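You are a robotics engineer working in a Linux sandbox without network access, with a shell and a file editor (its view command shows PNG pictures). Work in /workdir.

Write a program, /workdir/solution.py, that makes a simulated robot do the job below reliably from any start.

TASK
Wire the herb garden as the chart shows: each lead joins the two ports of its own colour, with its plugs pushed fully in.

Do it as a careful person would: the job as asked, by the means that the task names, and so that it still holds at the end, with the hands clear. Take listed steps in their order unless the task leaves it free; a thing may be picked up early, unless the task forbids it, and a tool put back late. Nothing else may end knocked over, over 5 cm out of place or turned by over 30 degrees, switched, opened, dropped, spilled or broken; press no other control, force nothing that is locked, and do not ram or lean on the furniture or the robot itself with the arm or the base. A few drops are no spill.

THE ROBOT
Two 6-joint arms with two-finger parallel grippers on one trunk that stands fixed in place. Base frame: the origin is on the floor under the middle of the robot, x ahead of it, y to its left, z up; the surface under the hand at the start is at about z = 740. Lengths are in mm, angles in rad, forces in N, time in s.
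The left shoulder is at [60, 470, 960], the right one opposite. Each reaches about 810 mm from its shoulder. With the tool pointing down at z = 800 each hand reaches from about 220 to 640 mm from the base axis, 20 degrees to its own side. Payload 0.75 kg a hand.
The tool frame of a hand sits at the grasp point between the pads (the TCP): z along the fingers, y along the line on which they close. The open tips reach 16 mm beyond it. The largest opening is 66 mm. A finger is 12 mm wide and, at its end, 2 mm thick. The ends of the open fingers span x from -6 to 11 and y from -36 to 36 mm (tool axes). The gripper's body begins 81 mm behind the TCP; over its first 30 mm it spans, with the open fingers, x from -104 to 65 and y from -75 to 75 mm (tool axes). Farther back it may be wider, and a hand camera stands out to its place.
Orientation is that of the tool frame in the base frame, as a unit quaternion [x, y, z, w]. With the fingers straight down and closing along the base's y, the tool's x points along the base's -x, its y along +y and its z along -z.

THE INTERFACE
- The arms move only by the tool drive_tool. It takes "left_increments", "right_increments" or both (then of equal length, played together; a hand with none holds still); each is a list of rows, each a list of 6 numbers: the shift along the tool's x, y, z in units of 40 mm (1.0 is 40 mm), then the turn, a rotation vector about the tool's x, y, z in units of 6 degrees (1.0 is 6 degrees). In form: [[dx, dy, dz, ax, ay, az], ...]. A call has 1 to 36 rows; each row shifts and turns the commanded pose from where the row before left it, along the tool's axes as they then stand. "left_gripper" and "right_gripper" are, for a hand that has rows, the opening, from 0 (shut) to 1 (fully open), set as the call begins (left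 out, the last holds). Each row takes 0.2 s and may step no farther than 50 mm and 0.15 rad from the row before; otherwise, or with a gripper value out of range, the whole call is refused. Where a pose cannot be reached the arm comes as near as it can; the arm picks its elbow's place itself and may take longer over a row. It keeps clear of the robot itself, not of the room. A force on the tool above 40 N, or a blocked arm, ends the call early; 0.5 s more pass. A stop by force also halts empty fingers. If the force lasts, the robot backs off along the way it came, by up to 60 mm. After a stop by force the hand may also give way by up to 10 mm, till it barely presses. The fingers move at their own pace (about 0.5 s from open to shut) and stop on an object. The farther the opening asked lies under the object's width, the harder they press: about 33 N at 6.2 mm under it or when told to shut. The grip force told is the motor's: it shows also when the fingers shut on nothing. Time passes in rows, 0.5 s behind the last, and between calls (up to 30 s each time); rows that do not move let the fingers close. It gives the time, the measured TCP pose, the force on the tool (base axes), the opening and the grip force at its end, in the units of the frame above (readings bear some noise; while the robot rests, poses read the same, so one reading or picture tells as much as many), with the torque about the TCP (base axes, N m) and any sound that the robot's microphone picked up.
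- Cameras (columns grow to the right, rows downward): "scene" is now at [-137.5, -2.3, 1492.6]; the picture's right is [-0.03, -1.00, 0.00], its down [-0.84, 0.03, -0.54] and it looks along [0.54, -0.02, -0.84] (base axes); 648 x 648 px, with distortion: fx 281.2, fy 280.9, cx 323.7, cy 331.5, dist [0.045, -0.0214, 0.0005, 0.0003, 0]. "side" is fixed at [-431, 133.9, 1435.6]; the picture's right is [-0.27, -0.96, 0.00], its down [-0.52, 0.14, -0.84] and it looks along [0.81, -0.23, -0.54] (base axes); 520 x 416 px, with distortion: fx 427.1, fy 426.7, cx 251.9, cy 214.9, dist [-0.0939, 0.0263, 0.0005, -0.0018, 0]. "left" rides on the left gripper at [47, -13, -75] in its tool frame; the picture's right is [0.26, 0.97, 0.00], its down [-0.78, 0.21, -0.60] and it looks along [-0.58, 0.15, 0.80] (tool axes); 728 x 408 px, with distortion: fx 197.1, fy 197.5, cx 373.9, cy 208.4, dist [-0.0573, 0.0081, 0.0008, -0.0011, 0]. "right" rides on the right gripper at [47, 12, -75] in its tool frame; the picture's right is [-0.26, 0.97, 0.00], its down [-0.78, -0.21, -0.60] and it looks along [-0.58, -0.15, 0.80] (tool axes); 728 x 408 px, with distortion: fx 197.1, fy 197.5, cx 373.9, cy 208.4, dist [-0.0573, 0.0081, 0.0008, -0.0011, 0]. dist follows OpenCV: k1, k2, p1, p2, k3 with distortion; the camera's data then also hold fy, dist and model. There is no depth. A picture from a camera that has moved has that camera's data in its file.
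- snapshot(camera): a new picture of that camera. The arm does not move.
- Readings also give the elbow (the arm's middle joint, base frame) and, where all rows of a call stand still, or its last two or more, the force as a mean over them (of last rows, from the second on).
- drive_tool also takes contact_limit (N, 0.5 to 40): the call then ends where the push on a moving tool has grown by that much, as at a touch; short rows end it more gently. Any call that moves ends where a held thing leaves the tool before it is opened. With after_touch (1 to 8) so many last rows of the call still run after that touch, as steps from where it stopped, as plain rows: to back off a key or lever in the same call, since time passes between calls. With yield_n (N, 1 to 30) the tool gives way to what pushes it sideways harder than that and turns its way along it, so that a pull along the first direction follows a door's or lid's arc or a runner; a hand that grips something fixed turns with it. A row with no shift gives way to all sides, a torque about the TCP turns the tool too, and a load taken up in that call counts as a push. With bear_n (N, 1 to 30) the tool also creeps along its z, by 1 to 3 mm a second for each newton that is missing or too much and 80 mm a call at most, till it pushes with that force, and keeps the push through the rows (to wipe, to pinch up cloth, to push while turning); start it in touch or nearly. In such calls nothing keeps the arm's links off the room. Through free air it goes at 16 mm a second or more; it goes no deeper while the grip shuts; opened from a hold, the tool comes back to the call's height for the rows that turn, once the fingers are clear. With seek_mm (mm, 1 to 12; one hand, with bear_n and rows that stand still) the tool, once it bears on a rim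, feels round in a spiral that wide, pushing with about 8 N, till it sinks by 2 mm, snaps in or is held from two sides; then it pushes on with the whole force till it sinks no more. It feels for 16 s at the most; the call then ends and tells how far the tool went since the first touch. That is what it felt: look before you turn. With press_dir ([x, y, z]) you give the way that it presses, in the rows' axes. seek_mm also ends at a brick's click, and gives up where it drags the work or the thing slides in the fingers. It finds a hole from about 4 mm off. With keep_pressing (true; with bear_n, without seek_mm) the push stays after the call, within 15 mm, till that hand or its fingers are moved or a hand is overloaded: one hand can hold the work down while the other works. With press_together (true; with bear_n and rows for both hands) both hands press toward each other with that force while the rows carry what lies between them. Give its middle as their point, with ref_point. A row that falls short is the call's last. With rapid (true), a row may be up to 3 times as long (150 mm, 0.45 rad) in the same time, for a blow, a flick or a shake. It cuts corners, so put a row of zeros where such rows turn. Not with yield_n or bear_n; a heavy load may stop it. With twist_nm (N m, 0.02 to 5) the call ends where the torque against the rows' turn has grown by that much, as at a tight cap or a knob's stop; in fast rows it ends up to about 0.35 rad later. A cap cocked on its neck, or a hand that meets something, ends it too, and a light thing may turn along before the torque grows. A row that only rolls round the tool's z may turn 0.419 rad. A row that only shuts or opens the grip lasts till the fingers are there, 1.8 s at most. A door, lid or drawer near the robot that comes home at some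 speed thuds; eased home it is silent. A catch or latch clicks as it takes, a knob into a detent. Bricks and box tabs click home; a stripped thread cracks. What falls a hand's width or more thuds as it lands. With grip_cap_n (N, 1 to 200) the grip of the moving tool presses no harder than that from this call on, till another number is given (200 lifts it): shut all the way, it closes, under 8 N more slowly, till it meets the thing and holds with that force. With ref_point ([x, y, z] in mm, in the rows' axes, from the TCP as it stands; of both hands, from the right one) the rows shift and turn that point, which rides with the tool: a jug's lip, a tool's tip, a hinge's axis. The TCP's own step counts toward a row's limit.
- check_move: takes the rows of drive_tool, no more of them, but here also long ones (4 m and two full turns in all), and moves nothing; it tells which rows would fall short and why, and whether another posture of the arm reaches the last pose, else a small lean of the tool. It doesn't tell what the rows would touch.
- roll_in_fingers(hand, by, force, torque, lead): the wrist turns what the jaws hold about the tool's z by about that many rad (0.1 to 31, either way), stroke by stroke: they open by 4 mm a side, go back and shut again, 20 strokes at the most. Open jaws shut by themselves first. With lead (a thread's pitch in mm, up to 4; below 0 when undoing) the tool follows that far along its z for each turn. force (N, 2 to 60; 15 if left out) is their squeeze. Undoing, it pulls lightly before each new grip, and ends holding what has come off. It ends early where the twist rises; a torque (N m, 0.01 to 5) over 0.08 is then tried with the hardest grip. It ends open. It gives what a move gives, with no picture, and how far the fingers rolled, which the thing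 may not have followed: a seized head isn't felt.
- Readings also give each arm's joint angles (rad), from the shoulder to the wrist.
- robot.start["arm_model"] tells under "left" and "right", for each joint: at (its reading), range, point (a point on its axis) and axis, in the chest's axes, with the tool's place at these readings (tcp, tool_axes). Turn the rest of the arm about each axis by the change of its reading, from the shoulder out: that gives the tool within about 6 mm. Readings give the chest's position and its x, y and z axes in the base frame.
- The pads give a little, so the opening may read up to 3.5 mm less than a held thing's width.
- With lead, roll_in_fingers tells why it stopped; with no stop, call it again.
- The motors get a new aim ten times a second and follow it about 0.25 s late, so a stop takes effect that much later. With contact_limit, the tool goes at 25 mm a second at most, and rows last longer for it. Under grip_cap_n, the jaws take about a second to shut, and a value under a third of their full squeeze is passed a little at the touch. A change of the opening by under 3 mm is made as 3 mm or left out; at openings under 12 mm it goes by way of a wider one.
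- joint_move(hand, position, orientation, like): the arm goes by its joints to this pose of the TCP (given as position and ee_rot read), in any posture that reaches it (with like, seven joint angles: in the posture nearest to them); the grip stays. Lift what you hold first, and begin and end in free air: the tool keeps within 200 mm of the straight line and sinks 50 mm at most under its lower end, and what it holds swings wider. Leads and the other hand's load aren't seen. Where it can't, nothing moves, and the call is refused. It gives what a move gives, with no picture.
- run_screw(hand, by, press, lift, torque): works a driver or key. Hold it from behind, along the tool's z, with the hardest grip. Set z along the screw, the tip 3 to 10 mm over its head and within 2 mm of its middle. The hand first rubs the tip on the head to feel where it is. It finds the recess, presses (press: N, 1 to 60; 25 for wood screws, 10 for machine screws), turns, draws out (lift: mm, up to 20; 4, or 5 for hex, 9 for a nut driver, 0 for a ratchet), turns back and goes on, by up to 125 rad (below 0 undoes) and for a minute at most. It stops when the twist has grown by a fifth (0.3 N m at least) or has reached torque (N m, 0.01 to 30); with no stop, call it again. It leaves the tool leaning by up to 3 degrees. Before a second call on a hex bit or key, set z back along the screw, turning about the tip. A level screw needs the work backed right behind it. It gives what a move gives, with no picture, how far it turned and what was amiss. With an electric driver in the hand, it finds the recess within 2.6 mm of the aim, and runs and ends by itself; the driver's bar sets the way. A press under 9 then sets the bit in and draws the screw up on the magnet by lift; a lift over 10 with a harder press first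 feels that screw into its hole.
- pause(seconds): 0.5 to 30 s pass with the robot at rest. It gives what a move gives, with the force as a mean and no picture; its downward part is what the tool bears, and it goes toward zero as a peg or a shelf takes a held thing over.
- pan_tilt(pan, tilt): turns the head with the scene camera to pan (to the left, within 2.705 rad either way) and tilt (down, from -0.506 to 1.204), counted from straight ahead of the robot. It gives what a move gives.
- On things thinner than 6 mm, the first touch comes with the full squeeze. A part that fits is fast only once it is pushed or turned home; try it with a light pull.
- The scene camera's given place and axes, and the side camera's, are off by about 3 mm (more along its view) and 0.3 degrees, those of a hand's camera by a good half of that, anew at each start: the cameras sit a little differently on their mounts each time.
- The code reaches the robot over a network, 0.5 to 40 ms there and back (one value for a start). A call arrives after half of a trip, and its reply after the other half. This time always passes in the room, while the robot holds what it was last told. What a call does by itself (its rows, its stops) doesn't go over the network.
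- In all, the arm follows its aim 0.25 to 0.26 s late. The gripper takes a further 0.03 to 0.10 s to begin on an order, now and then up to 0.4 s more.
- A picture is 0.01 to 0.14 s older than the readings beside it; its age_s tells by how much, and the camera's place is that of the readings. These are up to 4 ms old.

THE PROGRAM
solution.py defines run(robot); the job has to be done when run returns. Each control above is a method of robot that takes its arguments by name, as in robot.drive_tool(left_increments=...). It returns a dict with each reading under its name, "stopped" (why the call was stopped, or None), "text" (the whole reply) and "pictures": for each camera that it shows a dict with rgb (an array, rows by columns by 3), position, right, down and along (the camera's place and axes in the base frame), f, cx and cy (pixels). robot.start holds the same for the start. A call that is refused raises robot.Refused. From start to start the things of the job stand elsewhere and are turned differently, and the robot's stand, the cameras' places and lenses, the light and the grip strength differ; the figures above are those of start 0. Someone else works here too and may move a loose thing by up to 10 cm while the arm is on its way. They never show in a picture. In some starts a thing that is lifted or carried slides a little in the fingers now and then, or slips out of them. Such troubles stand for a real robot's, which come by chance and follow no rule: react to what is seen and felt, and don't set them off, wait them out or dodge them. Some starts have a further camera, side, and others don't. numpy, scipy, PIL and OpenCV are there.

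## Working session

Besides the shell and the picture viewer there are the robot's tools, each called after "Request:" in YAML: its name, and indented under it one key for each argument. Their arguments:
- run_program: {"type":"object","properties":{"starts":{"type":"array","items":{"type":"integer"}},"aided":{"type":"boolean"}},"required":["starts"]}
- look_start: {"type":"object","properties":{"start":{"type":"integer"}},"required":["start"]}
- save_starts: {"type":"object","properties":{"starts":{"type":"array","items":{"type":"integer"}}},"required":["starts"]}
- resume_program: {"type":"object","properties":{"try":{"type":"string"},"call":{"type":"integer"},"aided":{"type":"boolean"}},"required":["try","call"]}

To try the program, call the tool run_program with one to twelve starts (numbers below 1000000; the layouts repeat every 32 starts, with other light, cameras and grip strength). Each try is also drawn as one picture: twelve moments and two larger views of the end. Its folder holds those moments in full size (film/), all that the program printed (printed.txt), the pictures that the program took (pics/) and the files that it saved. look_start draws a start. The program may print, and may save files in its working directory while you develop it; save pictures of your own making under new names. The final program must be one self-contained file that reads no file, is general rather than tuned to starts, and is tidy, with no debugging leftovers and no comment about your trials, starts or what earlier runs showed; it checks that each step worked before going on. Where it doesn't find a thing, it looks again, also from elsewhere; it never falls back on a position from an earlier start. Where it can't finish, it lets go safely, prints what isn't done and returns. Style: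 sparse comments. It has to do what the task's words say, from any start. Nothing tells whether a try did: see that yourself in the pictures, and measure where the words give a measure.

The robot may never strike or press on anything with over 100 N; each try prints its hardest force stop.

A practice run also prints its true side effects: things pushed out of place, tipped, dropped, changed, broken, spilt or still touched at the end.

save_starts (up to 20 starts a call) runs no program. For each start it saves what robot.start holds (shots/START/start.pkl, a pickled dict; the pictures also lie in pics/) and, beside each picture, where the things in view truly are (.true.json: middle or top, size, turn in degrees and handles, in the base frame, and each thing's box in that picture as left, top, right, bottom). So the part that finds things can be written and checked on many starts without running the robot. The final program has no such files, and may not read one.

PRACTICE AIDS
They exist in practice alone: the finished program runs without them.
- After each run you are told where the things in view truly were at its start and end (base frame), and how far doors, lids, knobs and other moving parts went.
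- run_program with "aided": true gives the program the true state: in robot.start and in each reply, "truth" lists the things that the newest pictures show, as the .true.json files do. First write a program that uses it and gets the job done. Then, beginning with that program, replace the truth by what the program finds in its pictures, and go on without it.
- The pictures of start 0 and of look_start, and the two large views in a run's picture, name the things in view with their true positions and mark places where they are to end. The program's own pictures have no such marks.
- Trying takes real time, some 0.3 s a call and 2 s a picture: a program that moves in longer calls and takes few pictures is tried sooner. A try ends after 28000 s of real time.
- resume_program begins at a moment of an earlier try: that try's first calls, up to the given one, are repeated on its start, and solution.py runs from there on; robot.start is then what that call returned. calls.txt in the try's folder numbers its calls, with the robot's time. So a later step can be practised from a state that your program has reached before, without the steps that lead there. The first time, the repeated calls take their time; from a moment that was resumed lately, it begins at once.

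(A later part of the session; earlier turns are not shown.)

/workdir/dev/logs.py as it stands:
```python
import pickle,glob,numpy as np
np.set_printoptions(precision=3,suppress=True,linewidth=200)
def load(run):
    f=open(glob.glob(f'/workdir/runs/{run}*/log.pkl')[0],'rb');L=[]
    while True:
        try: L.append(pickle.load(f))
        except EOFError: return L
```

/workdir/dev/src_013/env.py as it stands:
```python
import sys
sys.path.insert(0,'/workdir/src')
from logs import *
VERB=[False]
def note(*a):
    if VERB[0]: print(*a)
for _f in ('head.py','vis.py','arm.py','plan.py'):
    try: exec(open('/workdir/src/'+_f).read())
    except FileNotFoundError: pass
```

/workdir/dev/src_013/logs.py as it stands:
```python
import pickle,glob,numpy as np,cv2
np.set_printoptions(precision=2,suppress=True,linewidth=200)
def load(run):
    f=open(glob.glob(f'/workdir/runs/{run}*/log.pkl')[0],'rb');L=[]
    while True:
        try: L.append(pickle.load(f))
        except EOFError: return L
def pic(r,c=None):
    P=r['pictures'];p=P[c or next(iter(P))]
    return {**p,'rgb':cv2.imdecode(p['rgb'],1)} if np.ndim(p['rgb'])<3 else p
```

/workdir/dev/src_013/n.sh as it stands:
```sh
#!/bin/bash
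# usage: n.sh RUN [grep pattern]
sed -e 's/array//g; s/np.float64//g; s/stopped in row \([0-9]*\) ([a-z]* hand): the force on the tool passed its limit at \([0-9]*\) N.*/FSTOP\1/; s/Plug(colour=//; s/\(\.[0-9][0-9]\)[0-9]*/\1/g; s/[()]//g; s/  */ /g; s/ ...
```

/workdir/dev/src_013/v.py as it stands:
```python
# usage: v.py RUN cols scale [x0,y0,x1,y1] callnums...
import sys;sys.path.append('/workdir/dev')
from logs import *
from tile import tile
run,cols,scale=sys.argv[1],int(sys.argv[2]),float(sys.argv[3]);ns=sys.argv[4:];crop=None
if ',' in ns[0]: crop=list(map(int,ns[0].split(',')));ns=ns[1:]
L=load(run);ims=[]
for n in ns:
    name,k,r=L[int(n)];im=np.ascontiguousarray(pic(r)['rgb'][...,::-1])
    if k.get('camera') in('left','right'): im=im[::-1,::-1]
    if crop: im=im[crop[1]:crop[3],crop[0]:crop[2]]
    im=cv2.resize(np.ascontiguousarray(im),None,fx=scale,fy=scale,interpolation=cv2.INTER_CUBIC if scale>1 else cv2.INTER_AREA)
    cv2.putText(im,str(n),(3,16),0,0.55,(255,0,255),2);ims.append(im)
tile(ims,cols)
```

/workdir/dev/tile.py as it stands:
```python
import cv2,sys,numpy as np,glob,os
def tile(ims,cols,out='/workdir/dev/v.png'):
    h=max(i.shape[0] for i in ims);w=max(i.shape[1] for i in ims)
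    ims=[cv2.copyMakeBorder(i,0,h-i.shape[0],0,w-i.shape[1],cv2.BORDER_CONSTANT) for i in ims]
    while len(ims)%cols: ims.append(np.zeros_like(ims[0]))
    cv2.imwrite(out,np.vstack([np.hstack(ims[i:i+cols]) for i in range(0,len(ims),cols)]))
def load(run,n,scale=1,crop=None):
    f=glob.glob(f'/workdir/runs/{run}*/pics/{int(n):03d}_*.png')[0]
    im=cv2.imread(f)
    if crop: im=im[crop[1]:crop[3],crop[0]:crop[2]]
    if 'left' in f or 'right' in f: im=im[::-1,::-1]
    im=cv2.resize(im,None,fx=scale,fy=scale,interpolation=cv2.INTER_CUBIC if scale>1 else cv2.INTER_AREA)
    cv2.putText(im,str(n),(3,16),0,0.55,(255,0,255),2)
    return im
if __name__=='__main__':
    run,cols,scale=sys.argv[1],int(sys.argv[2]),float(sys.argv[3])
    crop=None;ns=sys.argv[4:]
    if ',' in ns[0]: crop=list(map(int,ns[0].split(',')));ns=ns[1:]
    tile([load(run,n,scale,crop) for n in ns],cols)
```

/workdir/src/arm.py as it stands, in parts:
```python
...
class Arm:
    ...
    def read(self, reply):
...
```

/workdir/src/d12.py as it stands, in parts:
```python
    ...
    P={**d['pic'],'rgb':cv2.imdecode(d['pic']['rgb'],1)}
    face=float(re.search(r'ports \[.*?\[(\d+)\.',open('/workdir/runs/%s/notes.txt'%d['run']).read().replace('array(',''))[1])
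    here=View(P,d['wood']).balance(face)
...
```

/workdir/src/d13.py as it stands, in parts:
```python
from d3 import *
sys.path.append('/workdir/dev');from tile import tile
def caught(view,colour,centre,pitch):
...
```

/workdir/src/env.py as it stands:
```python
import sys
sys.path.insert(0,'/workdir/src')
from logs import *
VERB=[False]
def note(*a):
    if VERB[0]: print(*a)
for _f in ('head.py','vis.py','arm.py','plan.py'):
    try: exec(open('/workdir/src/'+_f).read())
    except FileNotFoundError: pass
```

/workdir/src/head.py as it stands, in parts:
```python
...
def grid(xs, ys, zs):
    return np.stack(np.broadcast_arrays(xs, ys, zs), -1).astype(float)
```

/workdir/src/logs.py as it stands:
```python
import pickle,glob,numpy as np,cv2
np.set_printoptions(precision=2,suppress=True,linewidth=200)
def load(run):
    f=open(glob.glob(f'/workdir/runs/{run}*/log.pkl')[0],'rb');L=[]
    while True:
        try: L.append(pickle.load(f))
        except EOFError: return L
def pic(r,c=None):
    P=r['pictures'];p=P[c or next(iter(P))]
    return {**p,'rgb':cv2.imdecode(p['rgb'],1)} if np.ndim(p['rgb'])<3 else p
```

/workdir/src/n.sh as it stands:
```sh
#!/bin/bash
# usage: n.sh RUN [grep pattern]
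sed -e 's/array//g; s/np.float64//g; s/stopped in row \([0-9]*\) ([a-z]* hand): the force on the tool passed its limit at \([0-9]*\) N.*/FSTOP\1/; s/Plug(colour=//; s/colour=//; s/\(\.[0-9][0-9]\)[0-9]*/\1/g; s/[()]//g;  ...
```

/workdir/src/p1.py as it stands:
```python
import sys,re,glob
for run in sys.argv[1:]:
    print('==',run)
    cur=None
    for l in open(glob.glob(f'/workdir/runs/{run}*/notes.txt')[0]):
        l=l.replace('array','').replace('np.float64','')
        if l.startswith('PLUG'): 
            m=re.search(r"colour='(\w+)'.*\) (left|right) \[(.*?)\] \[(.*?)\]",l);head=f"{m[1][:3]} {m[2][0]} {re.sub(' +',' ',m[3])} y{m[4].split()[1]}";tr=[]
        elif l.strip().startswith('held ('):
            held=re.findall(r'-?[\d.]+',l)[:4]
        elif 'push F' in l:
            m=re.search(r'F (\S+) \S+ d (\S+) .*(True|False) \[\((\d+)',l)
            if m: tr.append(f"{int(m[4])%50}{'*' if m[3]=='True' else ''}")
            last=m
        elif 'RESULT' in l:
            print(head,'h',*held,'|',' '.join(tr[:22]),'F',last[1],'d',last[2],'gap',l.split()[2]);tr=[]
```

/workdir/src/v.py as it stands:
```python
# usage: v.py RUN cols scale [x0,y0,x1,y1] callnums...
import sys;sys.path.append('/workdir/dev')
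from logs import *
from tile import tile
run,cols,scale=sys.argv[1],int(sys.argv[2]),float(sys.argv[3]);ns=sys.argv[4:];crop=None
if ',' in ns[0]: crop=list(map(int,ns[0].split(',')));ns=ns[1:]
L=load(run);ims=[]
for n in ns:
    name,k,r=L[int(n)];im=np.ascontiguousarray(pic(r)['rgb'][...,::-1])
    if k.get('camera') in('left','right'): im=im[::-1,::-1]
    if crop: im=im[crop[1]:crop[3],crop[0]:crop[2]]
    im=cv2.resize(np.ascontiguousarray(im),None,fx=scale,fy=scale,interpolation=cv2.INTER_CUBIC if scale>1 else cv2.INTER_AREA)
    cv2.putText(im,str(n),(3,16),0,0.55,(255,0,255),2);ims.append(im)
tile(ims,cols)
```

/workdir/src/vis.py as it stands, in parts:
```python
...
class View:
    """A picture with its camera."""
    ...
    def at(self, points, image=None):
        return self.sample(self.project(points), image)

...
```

```bash
cd /workdir/src; for s in 8 9 10 13; do echo == $s; W=105 ./n.sh 022_start$s 'PLUG|MOVE|DRAW|FAIL|SEARCH|TROUBLE|CUT|VISIT|RESULT.*False' | uniq -c | cut -c6- | sed -e 's/ 747\. *//; s/ 782\.//' | head -60; done
```

```text
== 8
 1 DRAW 'orange' [296. -255.] 265 right [15. 0. 0.] [311. -664. 747.] t 7.60
 1 DRAW 'red' [442. 373.5] 90 left [0. -10. 0.] [317. 542. 747.] t 52.90
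 1 DRAW 'blue' [368. -484.] 270 right [15. 0. 0.] [347. -614. 747.] t 92.80
 1 DRAW 'yellow' [402.5 92.] 85 left [15. 0. 0.] [401. 456. 747.] t 132.70
 1 DRAW 'green' [360. -178.] 270 right [15. 0. 0.] [377. -526. 747.] t 180.00
 1 PLUG 'blue' [438. -72.] 79 right [37. 0. 12.] [501. -48.] t 221.70
 1 PLUG 'green' [362. -143.5] 90 right [30. 0. 0.] [501. -132.] t 309.40
 1 PLUG 'yellow' [394. 54.] 265 left [30. 0. -18.] [501. 34.] t 395.10
 1 PLUG 'red' [381.5 319.5] 391 left [30. 0. -18.] [501. -6.] t 476.00
 1  FAIL red turned
 1 PLUG 'red' [379.5 318.] -142 left [30. 8. -18.] [501. -6.] t 495.20
 1  CUT left FSTOP2
 1 PLUG 'orange' [318. -53.5] 90 right [30. 0. 6.] [501. -90.] t 576.20
 1 PLUG 'green' [374. -435.5] 285 right [30. 0. 0.] [501. -236.] t 660.00
 1 PLUG 'yellow' [398. 277.5] 45 left [30. 0. 0.] [501. 166.] t 730.90
 1 PLUG 'blue' [354. -530.] 280 right [30. 0. -6.] [501. -324.] t 799.80
 1 PLUG 'red' [296. 463.5] 90 left [30. 0. 6.] [501. 302.] t 871.60
 1 PLUG 'orange' [310. -605.5] 270 right [30. 0. -12.] [501. -424.] t 944.70
== 9
 1 DRAW 'orange' [389. -359.5] 270 right [15. 0. 0.] [368. -616. 747.] t 7.70
 1 DRAW 'red' [409.5 355.] 99 left [15. 0. 0.] [374. 596. 747.] t 50.60
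 1 DRAW 'blue' [465. -359.] 299 right [15. 0. 0.] [404. -566. 747.] t 91.40
 1 DRAW 'yellow' [443.5 155.5] 90 left [15. 0. 0.] [416. 512. 747.] t 127.80
 1 DRAW 'orange' [366.5 -491.] 270 right [15. 0. 0.] [368. -616. 747.] t 171.30
 1 DRAW 'green' [325.5 -86.] 264 right [15. 0. 0.] [428. -476. 747.] t 208.60
 1 DRAW 'red' [371. 431.5] 90 left [15. 0. 0.] [374. 596. 747.] t 248.50
 1 DRAW 'yellow' [417. 267.] 90 left [15. 0. 0.] [428. 512. 747.] t 285.60
 1 DRAW 'green' [427. -248.] 280 right [15. 0. 0.] [428. -476. 747.] t 326.80
 1 PLUG 'green' [417. -96.5] 85 right [37. 0. 12.] [558. -80.] t 364.10
 1 PLUG 'yellow' [421.5 114.] 270 left [37. 0. -12.] [558. 88.] t 467.40
 1 PLUG 'orange' [367. -1.5] 90 right [37. 0. 12.] [558. -40.] t 556.80
 1  CUT right stopped in row 8 right hand: the held thing left the tool; the commanded pose is now the measu
 1  FAIL orange no entry
 1 VISIT orange [558. -40.] False
 1  RESULT orange 11.26 False [539, -42, 782, 85, 91] t 638.70
 1 PLUG 'red' [405. 12.] 265 left [37. 0. -18.] [558. 44.] t 679.60
 1 PLUG 'blue' [387. -25.5] 124 right [37. 0. 24.] [558. 6.] t 763.10
 1 PLUG 'green' [405. -382.] 270 right [30. 0. 0.] [558. -186.] t 849.30
 1 PLUG 'yellow' [414.5 416.] 85 left [30. 0. 0.] [558. 222.] t 918.40
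 1 PLUG 'blue' [393. -468.5] 649 right [30. 0. 0.] [558. -276.] t 984.70
 1 PLUG 'red' [383. 551.] 79 left [30. 0. 6.] [558. 356.] t 1054.60
 1 PLUG 'orange' [361. -549.] 270 right [30. 0. -12.] [558. -376.] t 1132.20
 1  RESULT orange 3.49 False [551, -380, 782, 100, 90] t 1197.20
== 10
 1 DRAW 'orange' [414. -426.] 289 right [30. 10. 0.] [272. -776. 747.] t 7.80
 1 DRAW 'red' [408.5 285.] 90 left [0. -18. 0.] [278. 440. 747.] t 54.20
 1 DRAW 'blue' [338.5 -609.] 265 right [15. 0. 0.] [308. -724. 747.] t 101.00
 1 DRAW 'yellow' [351. -69.5] 90 left [-15. 0. 0.] [320. 352. 747.] t 139.40
 1 DRAW 'green' [313. -340.] 265 right [15. 0. 0.] [362. -634. 747.] t 179.40
 1 MOVE 'red' [423. -112.] 275 right [15. 18. 0.] None t 219.50
 1 PLUG 'green' [335. -262.] 90 right [30. 0. 0.] [462. -238.] t 266.90
 1 MOVE 'orange' [423. -182.5] 125 right [-15. -10. 0.] None t 359.50
 1 PLUG 'blue' [368.5 -115.5] 100 right [30. 0. 0.] [462. -152.] t 399.70
 1 PLUG 'yellow' [362. -50.] 295 right [25. 0. 6.] [462. -68.] t 497.50
 1  FAIL yellow no entry
 1 DRAW 'yellow' [306.5 272.5] 84 left [15. 0. 0.] [326. 352. 747.] t 605.30
 1 DRAW 'orange' [295.5 -170.] 299 right [15. 0. 0.] [272. -776. 747.] t 646.20
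 1  FAIL orange turned
 1 DRAW 'orange' [295.5 -169.] 117 right [15. 0. 180.] [272. -776. 747.] t 660.60
 1 PLUG 'red' [326.5 -189.] 289 right [30. 0. 0.] [462. -108.] t 712.00
 1 PLUG 'orange' [314. -705.5] 344 right [30. 0. 0.] [462. -194.] t 788.40
 1 MOVE 'yellow' [341. -40.] 265 left [15. 0. 0.] None t 870.80
 1 PLUG 'yellow' [325. -86.] 270 right [30. 0. 0.] [462. -68.] t 909.00
 1 PLUG 'green' [347. -540.] 285 right [30. 0. -6.] [462. -344.] t 977.50
 1 PLUG 'yellow' [325. 236.] 85 left [30. 0. -6.] [462. 62.] t 1049.00
 1 PLUG 'blue' [314.5 -626.5] 649 right [30. 0. -18.] [462. -434.] t 1119.20
 1 PLUG 'red' [283. 405.5] 105 left [30. 0. 0.] [462. 200.] t 1192.10
 1 PLUG 'orange' [319. -268.] 229 right [25. -8. 12.] [462. -536.] t 1273.50
 1  FAIL orange no entry
 1 MOVE 'orange' [339. -379.] 205 right [0. -10. 0.] None t 1358.10
 1  FAIL orange turned
 1 PLUG 'orange' [339. -379.] -121 right [30. 0. 12.] [462. -536.] t 1375.50
== 13
 1 DRAW 'orange' [357. -387.5] 270 right [15. 0. 0.] [346. -664. 747.] t 8.70
 1 DRAW 'red' [399. 338.5] 94 left [15. 0. 0.] [322. 548. 747.] t 51.30
 1 DRAW 'blue' [327. -450.] 270 right [15. 0. 0.] [322. -614. 747.] t 94.00
 1 DRAW 'yellow' [385.5 103.] 90 left [15. 0. 0.] [370. 464. 747.] t 133.10
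 1 DRAW 'green' [471. -136.] 275 right [0. 26. 0.] [382. -522. 747.] t 177.00
 1 PLUG 'green' [387.5 -136.5] 90 right [30. 0. 0.] [506. -126.] t 224.00
 1 PLUG 'yellow' [373. 74.5] 270 left [30. 0. -18.] [506. 40.] t 312.10
 1  CUT left FSTOP4
 1 PLUG 'orange' [347. -45.] 90 right [30. 0. 6.] [506. -86.] t 410.20
 1 PLUG 'red' [393. 364.5] 260 left [37. 0. -18.] [506. -2.] t 491.30
 1  CUT left FSTOP9
 1 PLUG 'blue' [317. -52.] 90 right [30. 0. 18.] [506. -42.] t 604.40
 1 PLUG 'green' [355. -416.5] 279 right [30. 0. 0.] [506. -232.] t 690.00
 1 PLUG 'yellow' [346.5 363.] 85 left [30. 0. 0.] [506. 174.] t 764.00
 1 PLUG 'blue' [321.5 -510.5] 274 right [30. 0. -6.] [506. -324.] t 862.00
 1 PLUG 'red' [303.5 496.5] 90 left [30. 0. 6.] [506. 308.] t 934.20
 1 PLUG 'orange' [349. -613.] 274 right [30. 0. -12.] [506. -424.] t 1004.40
```

```bash
cd /workdir/src; cat > sc.py <<'E'
# usage: sc.py RUN cols [indices of scene pictures | t1-t2]   rectified scene pictures
from env import *
import re
sys.path.append('/workdir/dev');from tile import tile
run,cols=sys.argv[1],int(sys.argv[2]);L=load(run)
T=open(glob.glob(f'/workdir/runs/{run}*/notes.txt')[0]).read()
face=float(re.search(r'ports \[.*?\[ *(\d+)\.',T)[1]);fan=min(map(float,re.findall(r'\[ *\d+\.\s*, *(-?\d+)\.',re.search(r'ports \[.*',T)[0])))
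S=[(int(m[1]),m[2]) for m in re.finditer(r'pic (\d+) scene\n(?:(?!pic \d+ scene)[\s\S])*?((?:PLUG|MOVE|DRAW|VISIT) \S+|\Z)',T)]
ids=[i for a in sys.argv[3:] for i in (range(int(a.split('-')[0]),int(a.split('-')[1])+1) if '-' in a else [int(a)])] or range(len(S))
ims=[];k=2.0 if cols>1 else 1.2
for i in ids:
    if i>=len(S): continue
    v=View(pic(L[S[i][0]][2]))
    im=np.ascontiguousarray(v.at(grid(np.arange(face+70,face-290,-k)[:,None],np.arange(fan+1090,fan-330,-k),744.)).astype(np.uint8)[...,::-1])
    cv2.putText(im,f"{i}:{S[i][0]} {S[i][1].replace('colour=','')}",(3,14),0,0.5,(255,0,255),2);ims.append(im)
tile(ims,cols)
E
python3 sc.py 022_start10 2 0-17; W=200 ./n.sh 022_start10 | grep -B7 "t 646.20\|t 660.60" | grep "orange"
```

```text
 orange [0.85, [295.5, -170. ], 120, 0.65, [317.5, 241.5], 85, 0.54, [297. , -723.5], 270] [283, -154, 747, 120, 294, -730, 747, 93]
 options [14, 'orange', -170, 'D', 356, 'red', -190, 'P', 376, 'yellow', -40, 'M', 753, 'green', -540, 'P', 841, 'blue', -626, 'P', 1079, 'orange', 242, 'M']
DRAW 'orange' [295.5 -170. 747. ] 299 right [15. 0. 0.] [272. -776. 747.] t 646.20
 orange [0.84, [295.5, -169. ], 120, 0.66, [317.5, 241.5], 85, 0.53, [297. , -723.5], 270] [283, -154, 747, 120, 294, -730, 747, 93]
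 options [14, 'orange', -169, 'D', 356, 'red', -188, 'P', 376, 'yellow', -40, 'M', 753, 'green', -540, 'P', 841, 'blue', -626, 'P', 1079, 'orange', 242, 'M']
DRAW 'orange' [295.5 -169. 747. ] 117 right [15. 0. 180.] [272. -776. 747.] t 660.60
```

View /workdir/dev/v.png

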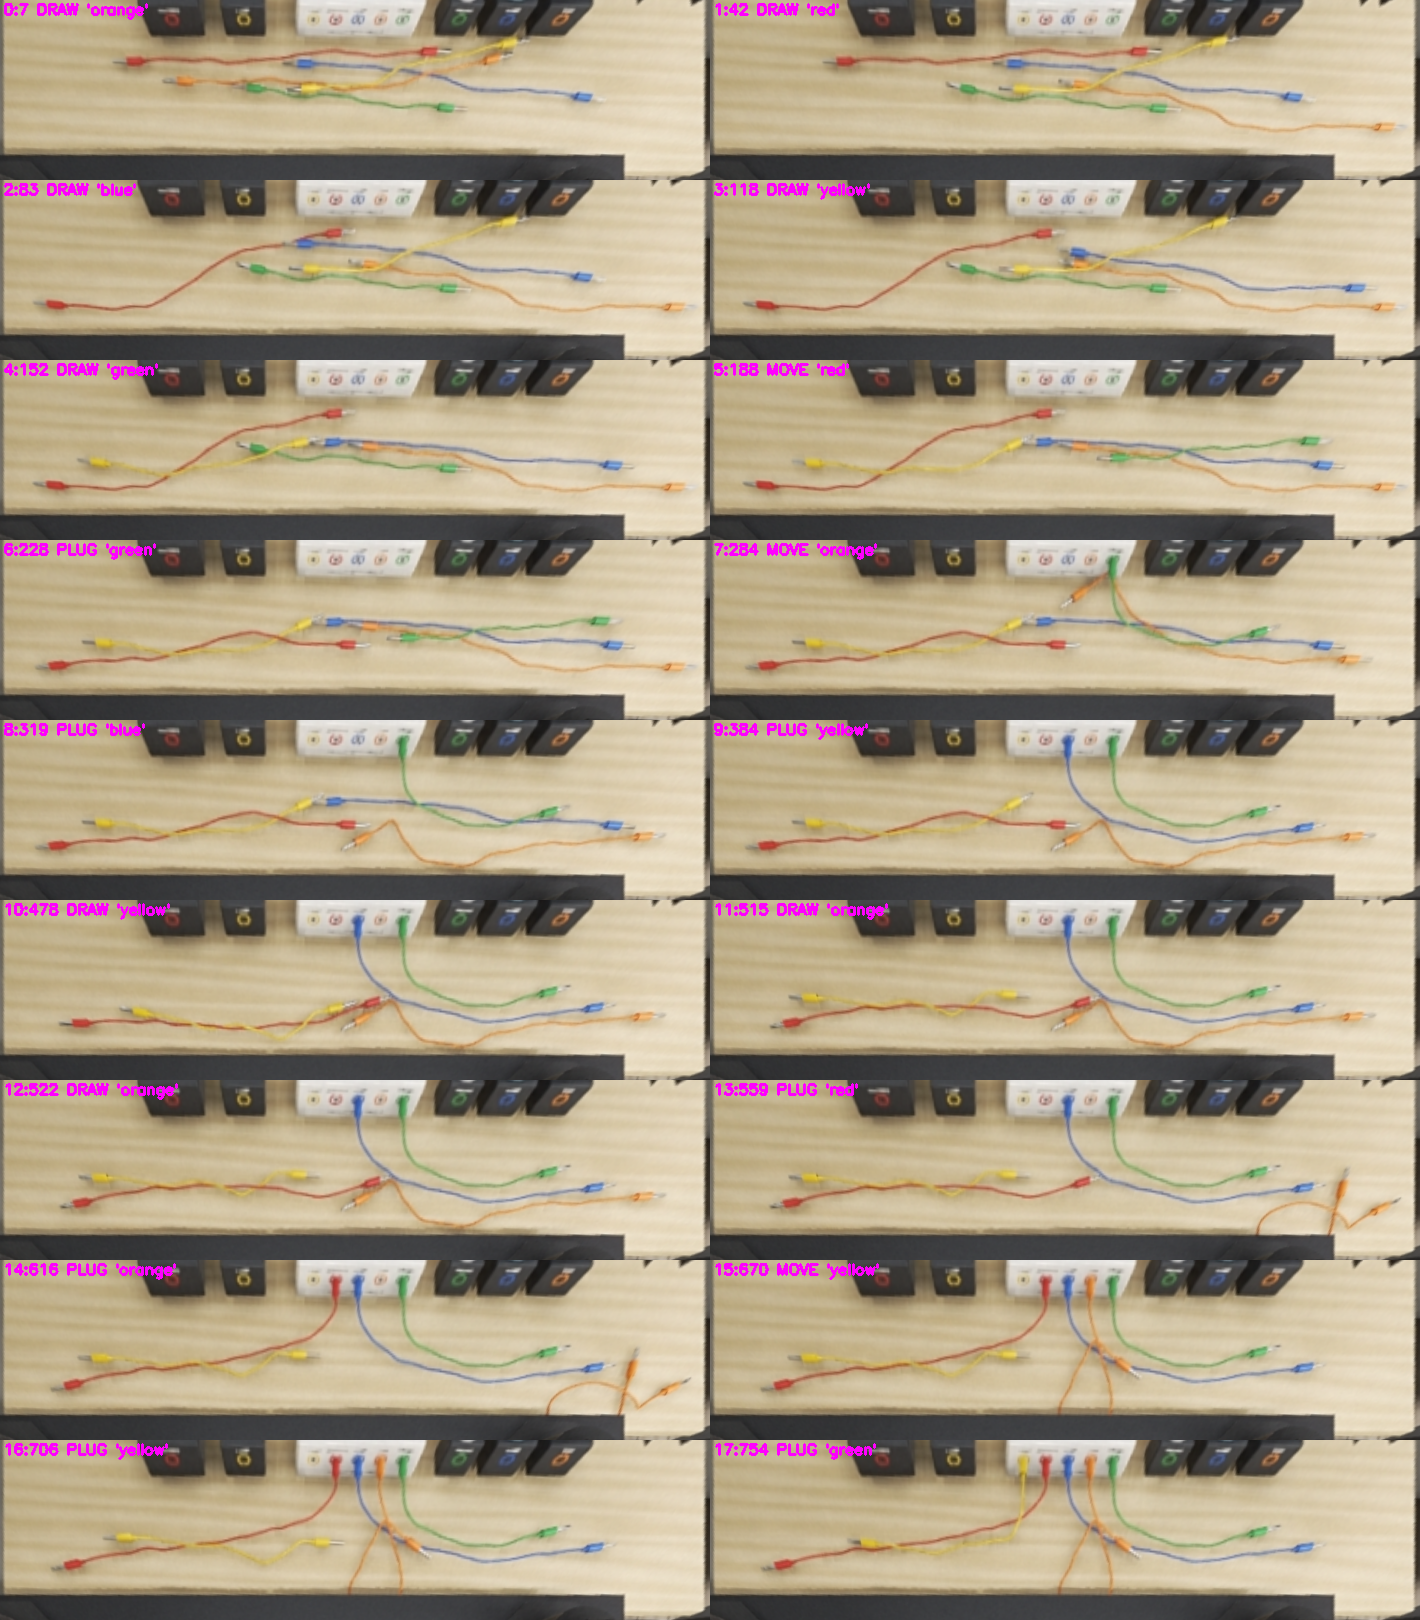

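```bash
cd /workdir/src; python3 sc.py 022_start8 2 2-9; cp ../dev/v.png ../dev/v1.png; python3 sc.py 022_start13 2 2-9; python3 -c "
import cv2,numpy as np
cv2.imwrite('/workdir/dev/v.png',np.vstack([cv2.imread('/workdir/dev/v1.png'),cv2.imread('/workdir/dev/v.png')]))"
```

```text
(no output)
```

View /workdir/dev/v.png

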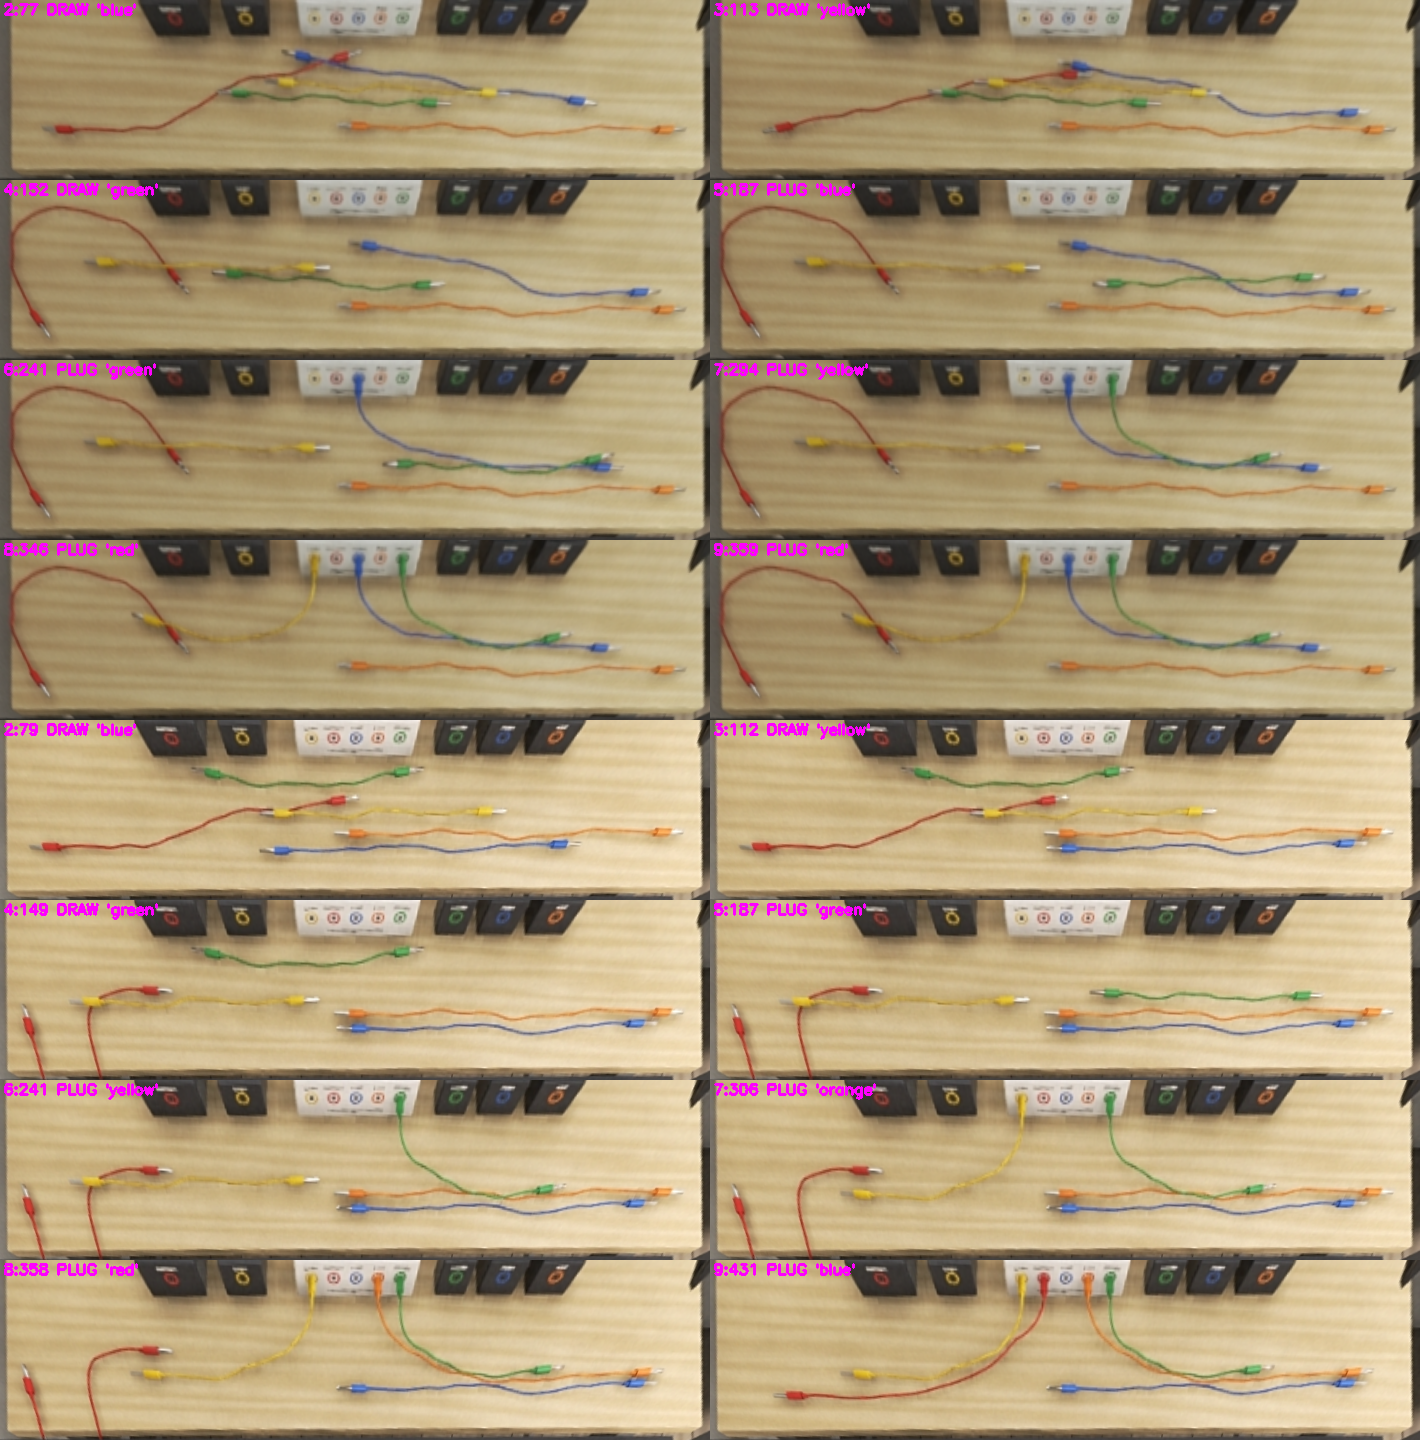

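```bash
cd /workdir/src; for a in "8 132.70" "13 133.10" "10 266.90"; do set -- $a; W=120 ./n.sh 022_start$1 | grep -A45 "t $2" | grep "pic\|fingers\|touch\|shut\|across" | head -10 | tr '\n' ';'; echo; done
```

```text
 pic 116 left; pic 118 left; pic 120 left; fingers blocked 55.31 at 0 12.50 12.50 covered 32.48 dip 5.12; touch [1.2 -0.2 1. ] [-3.7 2.9 -2.7]; shut 12.60 [3.9 0. 13.3]; pic 133 left; across 0.00; pic 152 scene;
 pic 115 left; pic 117 left; pic 119 left; fingers blocked 59.43 at 0 12.50 12.50 covered 0.00 dip 4.95; touch [1.5 0.4 3.9] [12.3 -17.8 -3.9]; shut 12.90 [3.5 0. 10.5]; pic 131 left; across 0.00; pic 149 scene;
 pic 231 right; pic 233 right; pic 238 right; pic 240 right; pic 242 right; fingers blocked 70.72 at 0 12.50 9.50 covered 0.00 dip -1.39; touch [-1. -2.5 -1.1] [2.2 0.6 -3.6]; shut 14.10 [0.1 0. 20. ]; pic 252 right; across 0.00;
```

```bash
cd /workdir/src; for a in "8 120 133" "13 119 131" "10 242 252"; do set -- $a; python3 v.py 022_start$1 2 2 200,100,520,340 $2 $3; cp ../dev/v.png ../dev/v_$1.png; done; python3 -c "
import cv2,numpy as np
cv2.imwrite('/workdir/dev/v.png',np.vstack([cv2.imread('/workdir/dev/v_%d.png'%i) for i in (8,13,10)]))"
```

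```text
(no output)
```

View /workdir/dev/v.png

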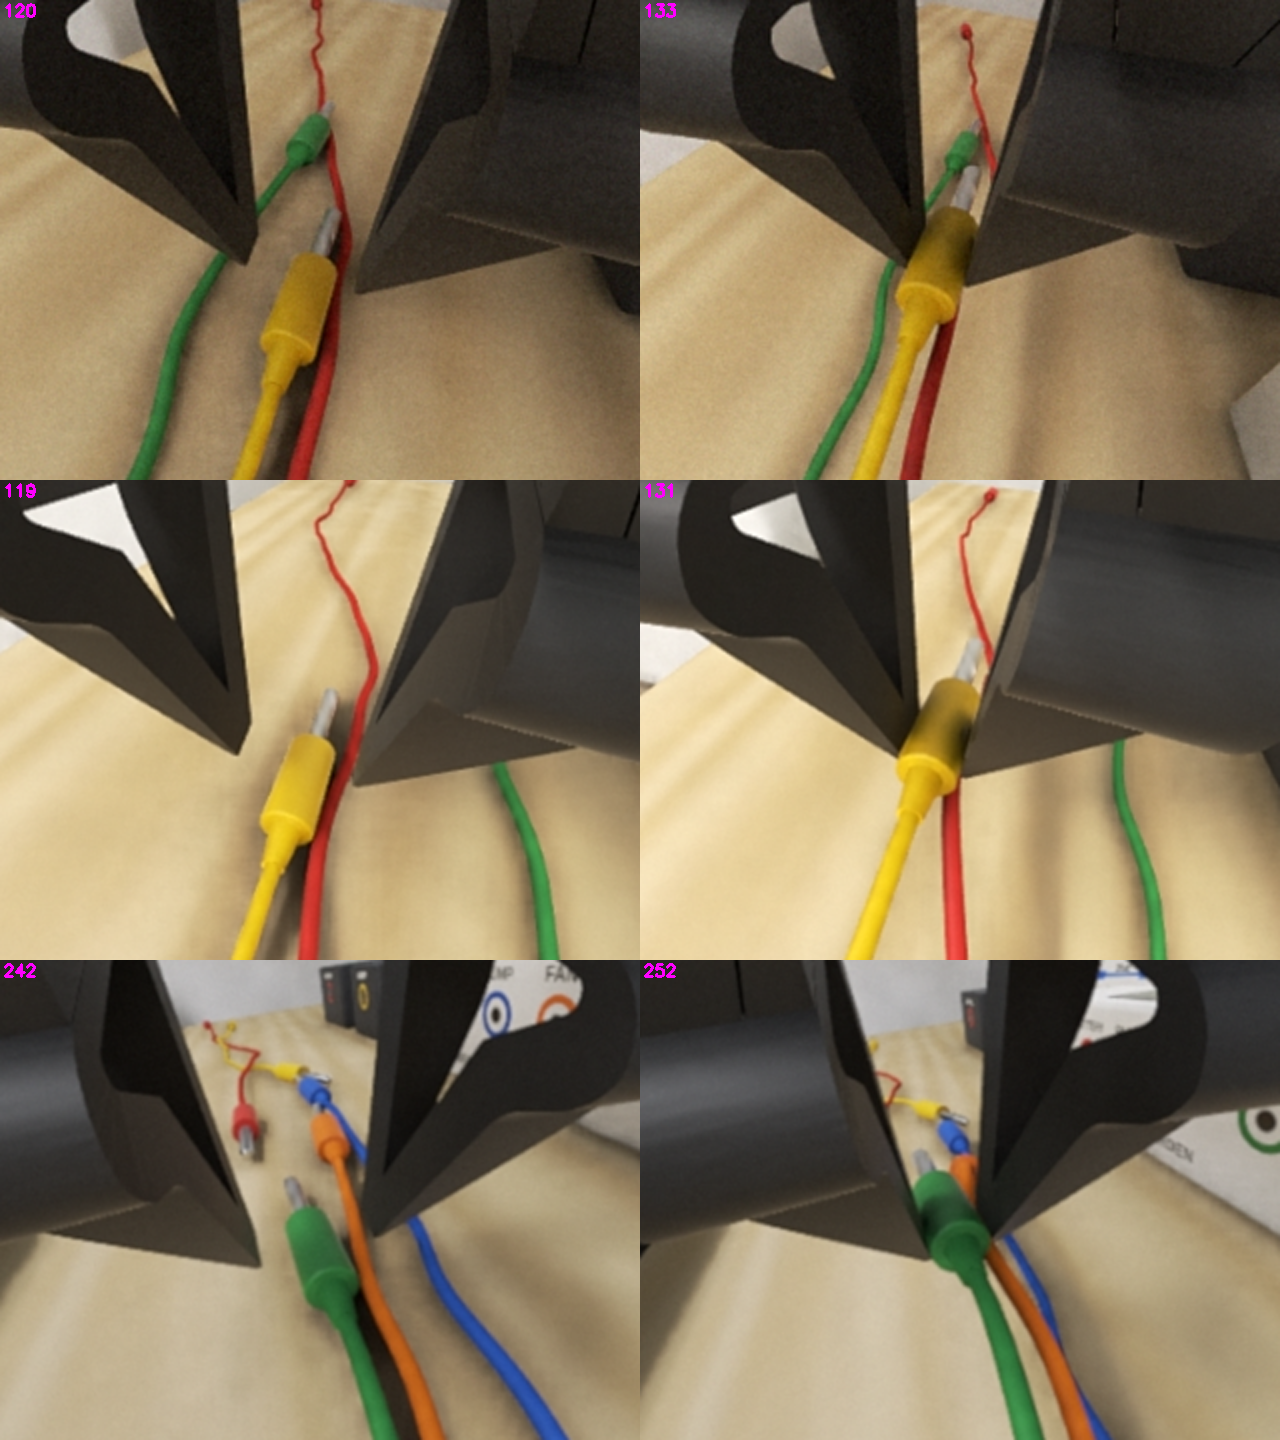

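```bash
cd /workdir/src; python3 p1.py 022_start{8,9,10,13} | cut -c1-150 | grep -v "1\* 1\* 1\* F"; W=125 ./n.sh 022_start10 | grep -A105 "t 497.50" | grep "fingers\|touch\|shut\|held [[N]\|aim\|push\|mouth" | head -44
```

```text
== 022_start8
== 022_start9
ora r 37. 0. 12. y-40. h 7.5 0.6 24. 34.2 | 32 35 38 39 F 6.00 d 31.01 gap 11.26
ora r  30. 0. -12. y-376. h -0.6 -0.4 21.3 26.2 | 1 1 1 1 1 1 1 1 1 1 1 1 1 1 1 1 1 1 1 1 1 1 F 21 d 41.00 gap 1.63
== 022_start10
== 022_start13
blu r 30. 0. 18. y-42. h 4.1 -4.1 18.7 29.5 | 29 33 39 40 41 42 44 47 0* 0* 0* 0* F 21.00 d 35.88 gap 0.81
 mouth [457.2 -70.7 777.2] [-4.8 -2.7 -4.8]
 fingers blocked 0.00 at 0 12.50 12.50 covered 0.00 dip 5.87
 touch [0.8 0.5 1.7] [5.4 6.9 -3.3]
 shut 12.80 [-2.4 -2.6 15.2]
 held [-4.2, -2.3, 17.4], 19.5 12.80 [344, -59, 816, 27, 90] [-2.4 -2.6 15.2] 25.00
 aim -26 [-1.1 -1.1 -2. ] [0. 0. 0.] [-7.9 -11.3 3.9] [394, -67, 782, 89, 90]
 aim -12 [-2.1 -0.2 0.4] [0. 0.7 1.2] [-9.2 -11.9 2.4] [407, -67, 783, 89, 90]
 held [-3.4, -2.3, 15.5], 20.6 12.80 [408, -67, 783, 89, 90] [-4.2 -2.3 17.4] 20.05
 aim -3 [-0.5 -0. -0.7] [0. 0.8 1. ] [-9.7 -13. 2.7] [419, -66, 780, 90, 90]
 aim 8 [-8. 1.6 -2.5] [0. 0.8 1.4] [-17.2 -15.3 4.9] [422, -65, 780, 93, 92]
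 held [-3.3, -2.2, 14.9], 15.8 12.80 [374, -67, 788, 96, 93] [-3.8 -2.3 16.4] 20.30
 aim -26 [-2.4 -0.1 0.8] [0. 0.8 1.4] [-8.5 -12.6 2.8] [395, -66, 783, 85, 88]
 aim -12 [-2.3 -0.1 -0.6] [0. 0.8 0.9] [-9. -12.8 2.3] [409, -67, 780, 85, 88]
 held [-3.5, -2.6, 15.5], 17.8 12.80 [409, -67, 780, 85, 88] [-3.5 -2.3 15.7] 16.25
 aim -3 [-0.7 0.2 0.3] [0. 0.9 1.2] [-8.6 -12.1 3.3] [418, -66, 781, 88, 89]
 aim 8 [-7.1 1.5 -2.3] [0. 0.8 1. ] [-15.7 -15.3 4.1] [423, -65, 780, 93, 92]
 held [-3.7, -2.4, 15.4], 15.5 12.80 [372, -67, 787, 96, 92] [-3.5 -2.4 15.6] 17.00
 aim -26 [-1.7 -0.8 -0.7] [0. 0.8 1. ] [-9.3 -12.8 2.2] [394, -67, 783, 93, 91]
 aim -12 [-2.1 0.1 -1.4] [0. 1.3 1.5] [-10.8 -12.4 1.8] [408, -66, 781, 93, 91]
 held [-3.1, -2.5, 15.5], 16.3 12.80 [408, -66, 781, 93, 91] [-3.6 -2.4 15.5] 16.25
 aim -3 [-1.2 -0.3 0.3] [0. 1.2 2.3] [-10.1 -13.2 1.7] [417, -66, 785, 93, 91]
 aim 8 [-6. 0.7 -2.4] [0. 1.4 2.1] [-11.8 -13.2 1.6] [423, -65, 782, 92, 91]
 held [-3.2, -2.5, 15.3], 15.3 12.80 [372, -67, 787, 94, 92] [-3.4 -2.5 15.5] 16.25
 aim -26 [-2.1 0.5 0. ] [0. 1.4 2.1] [-9.2 -12.2 2.3] [393, -65, 784, 91, 91]
 aim -12 [-2.4 -0.7 -0.1] [0. 1.1 2.1] [-9.8 -13.1 2.7] [407, -66, 782, 91, 91]
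 held [-3.5, -2.3, 15.5], 16.3 12.80 [407, -66, 782, 91, 91] [-3.3 -2.5 15.4] 15.75
 aim -3 [-1.6 0.3 0.8] [0. 1.6 2.2] [-9.5 -11.5 3.4] [417, -66, 780, 93, 91]
 aim 8 [-6.9 1.1 -0.6] [0. 1.4 1.7] [-12.6 -11.6 4.6] [422, -65, 779, 94, 92]
 held [-3.6, -2.1, 15. ], 16.0 12.80 [372, -67, 787, 97, 93] [-3.4 -2.4 15.5] 16.00
 aim -26 [-2.9 0.2 -0. ] [0. 1.4 1.7] [-8.2 -12.7 1.9] [392, -65, 784, 97, 93]
 aim -12 [-2.5 0.3 -0.1] [0. 1.3 1.7] [-9.9 -13.9 2.8] [407, -65, 782, 97, 93]
 held [-3.2, -2.2, 14.9], 14.0 12.80 [407, -65, 782, 97, 93] [-3.5 -2.2 15.2] 16.00
 aim -3 [-2. -0.3 0.7] [0. 1.2 1.8] [-6.5 -7.3 3.3] [417, -69, 782, 94, 92]
 aim 8 [-6.3 2.2 -0.8] [0. 1.3 1.3] [-10.8 -8.4 3.4] [423, -66, 781, 94, 92]
 held [-3.6, -2.3, 14.8], 15.0 12.80 [373, -66, 787, 97, 92] [-3.3 -2.2 15.1] 15.00
 aim -26 [-2.2 -0.1 -0.4] [0. 1.3 1.3] [-9.8 -13. 2.1] [393, -66, 783, 96, 92]
 aim -12 [-3.4 -0.7 -0.5] [0. 1.4 1.6] [-9.5 -13.1 3.1] [406, -67, 781, 95, 92]
 held [-3.3, -2.7, 15.1], 14.0 12.80 [406, -67, 781, 95, 92] [-3.5 -2.3 14.9] 15.00
 aim -3 [-1.9 0.1 -0.3] [0. 1.8 1.9] [-10.5 -12.5 2.6] [418, -63, 781, 94, 92]
 aim 8 [-9.6 2.2 -2.5] [0. 1.8 2. ] [-16.6 -15.3 3.6] [421, -61, 780, 92, 91]
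 held [-3.7, -2.6, 14.6], 15.0 12.80 [373, -66, 786, 97, 93] [-3.4 -2.5 15. ] 14.50
```

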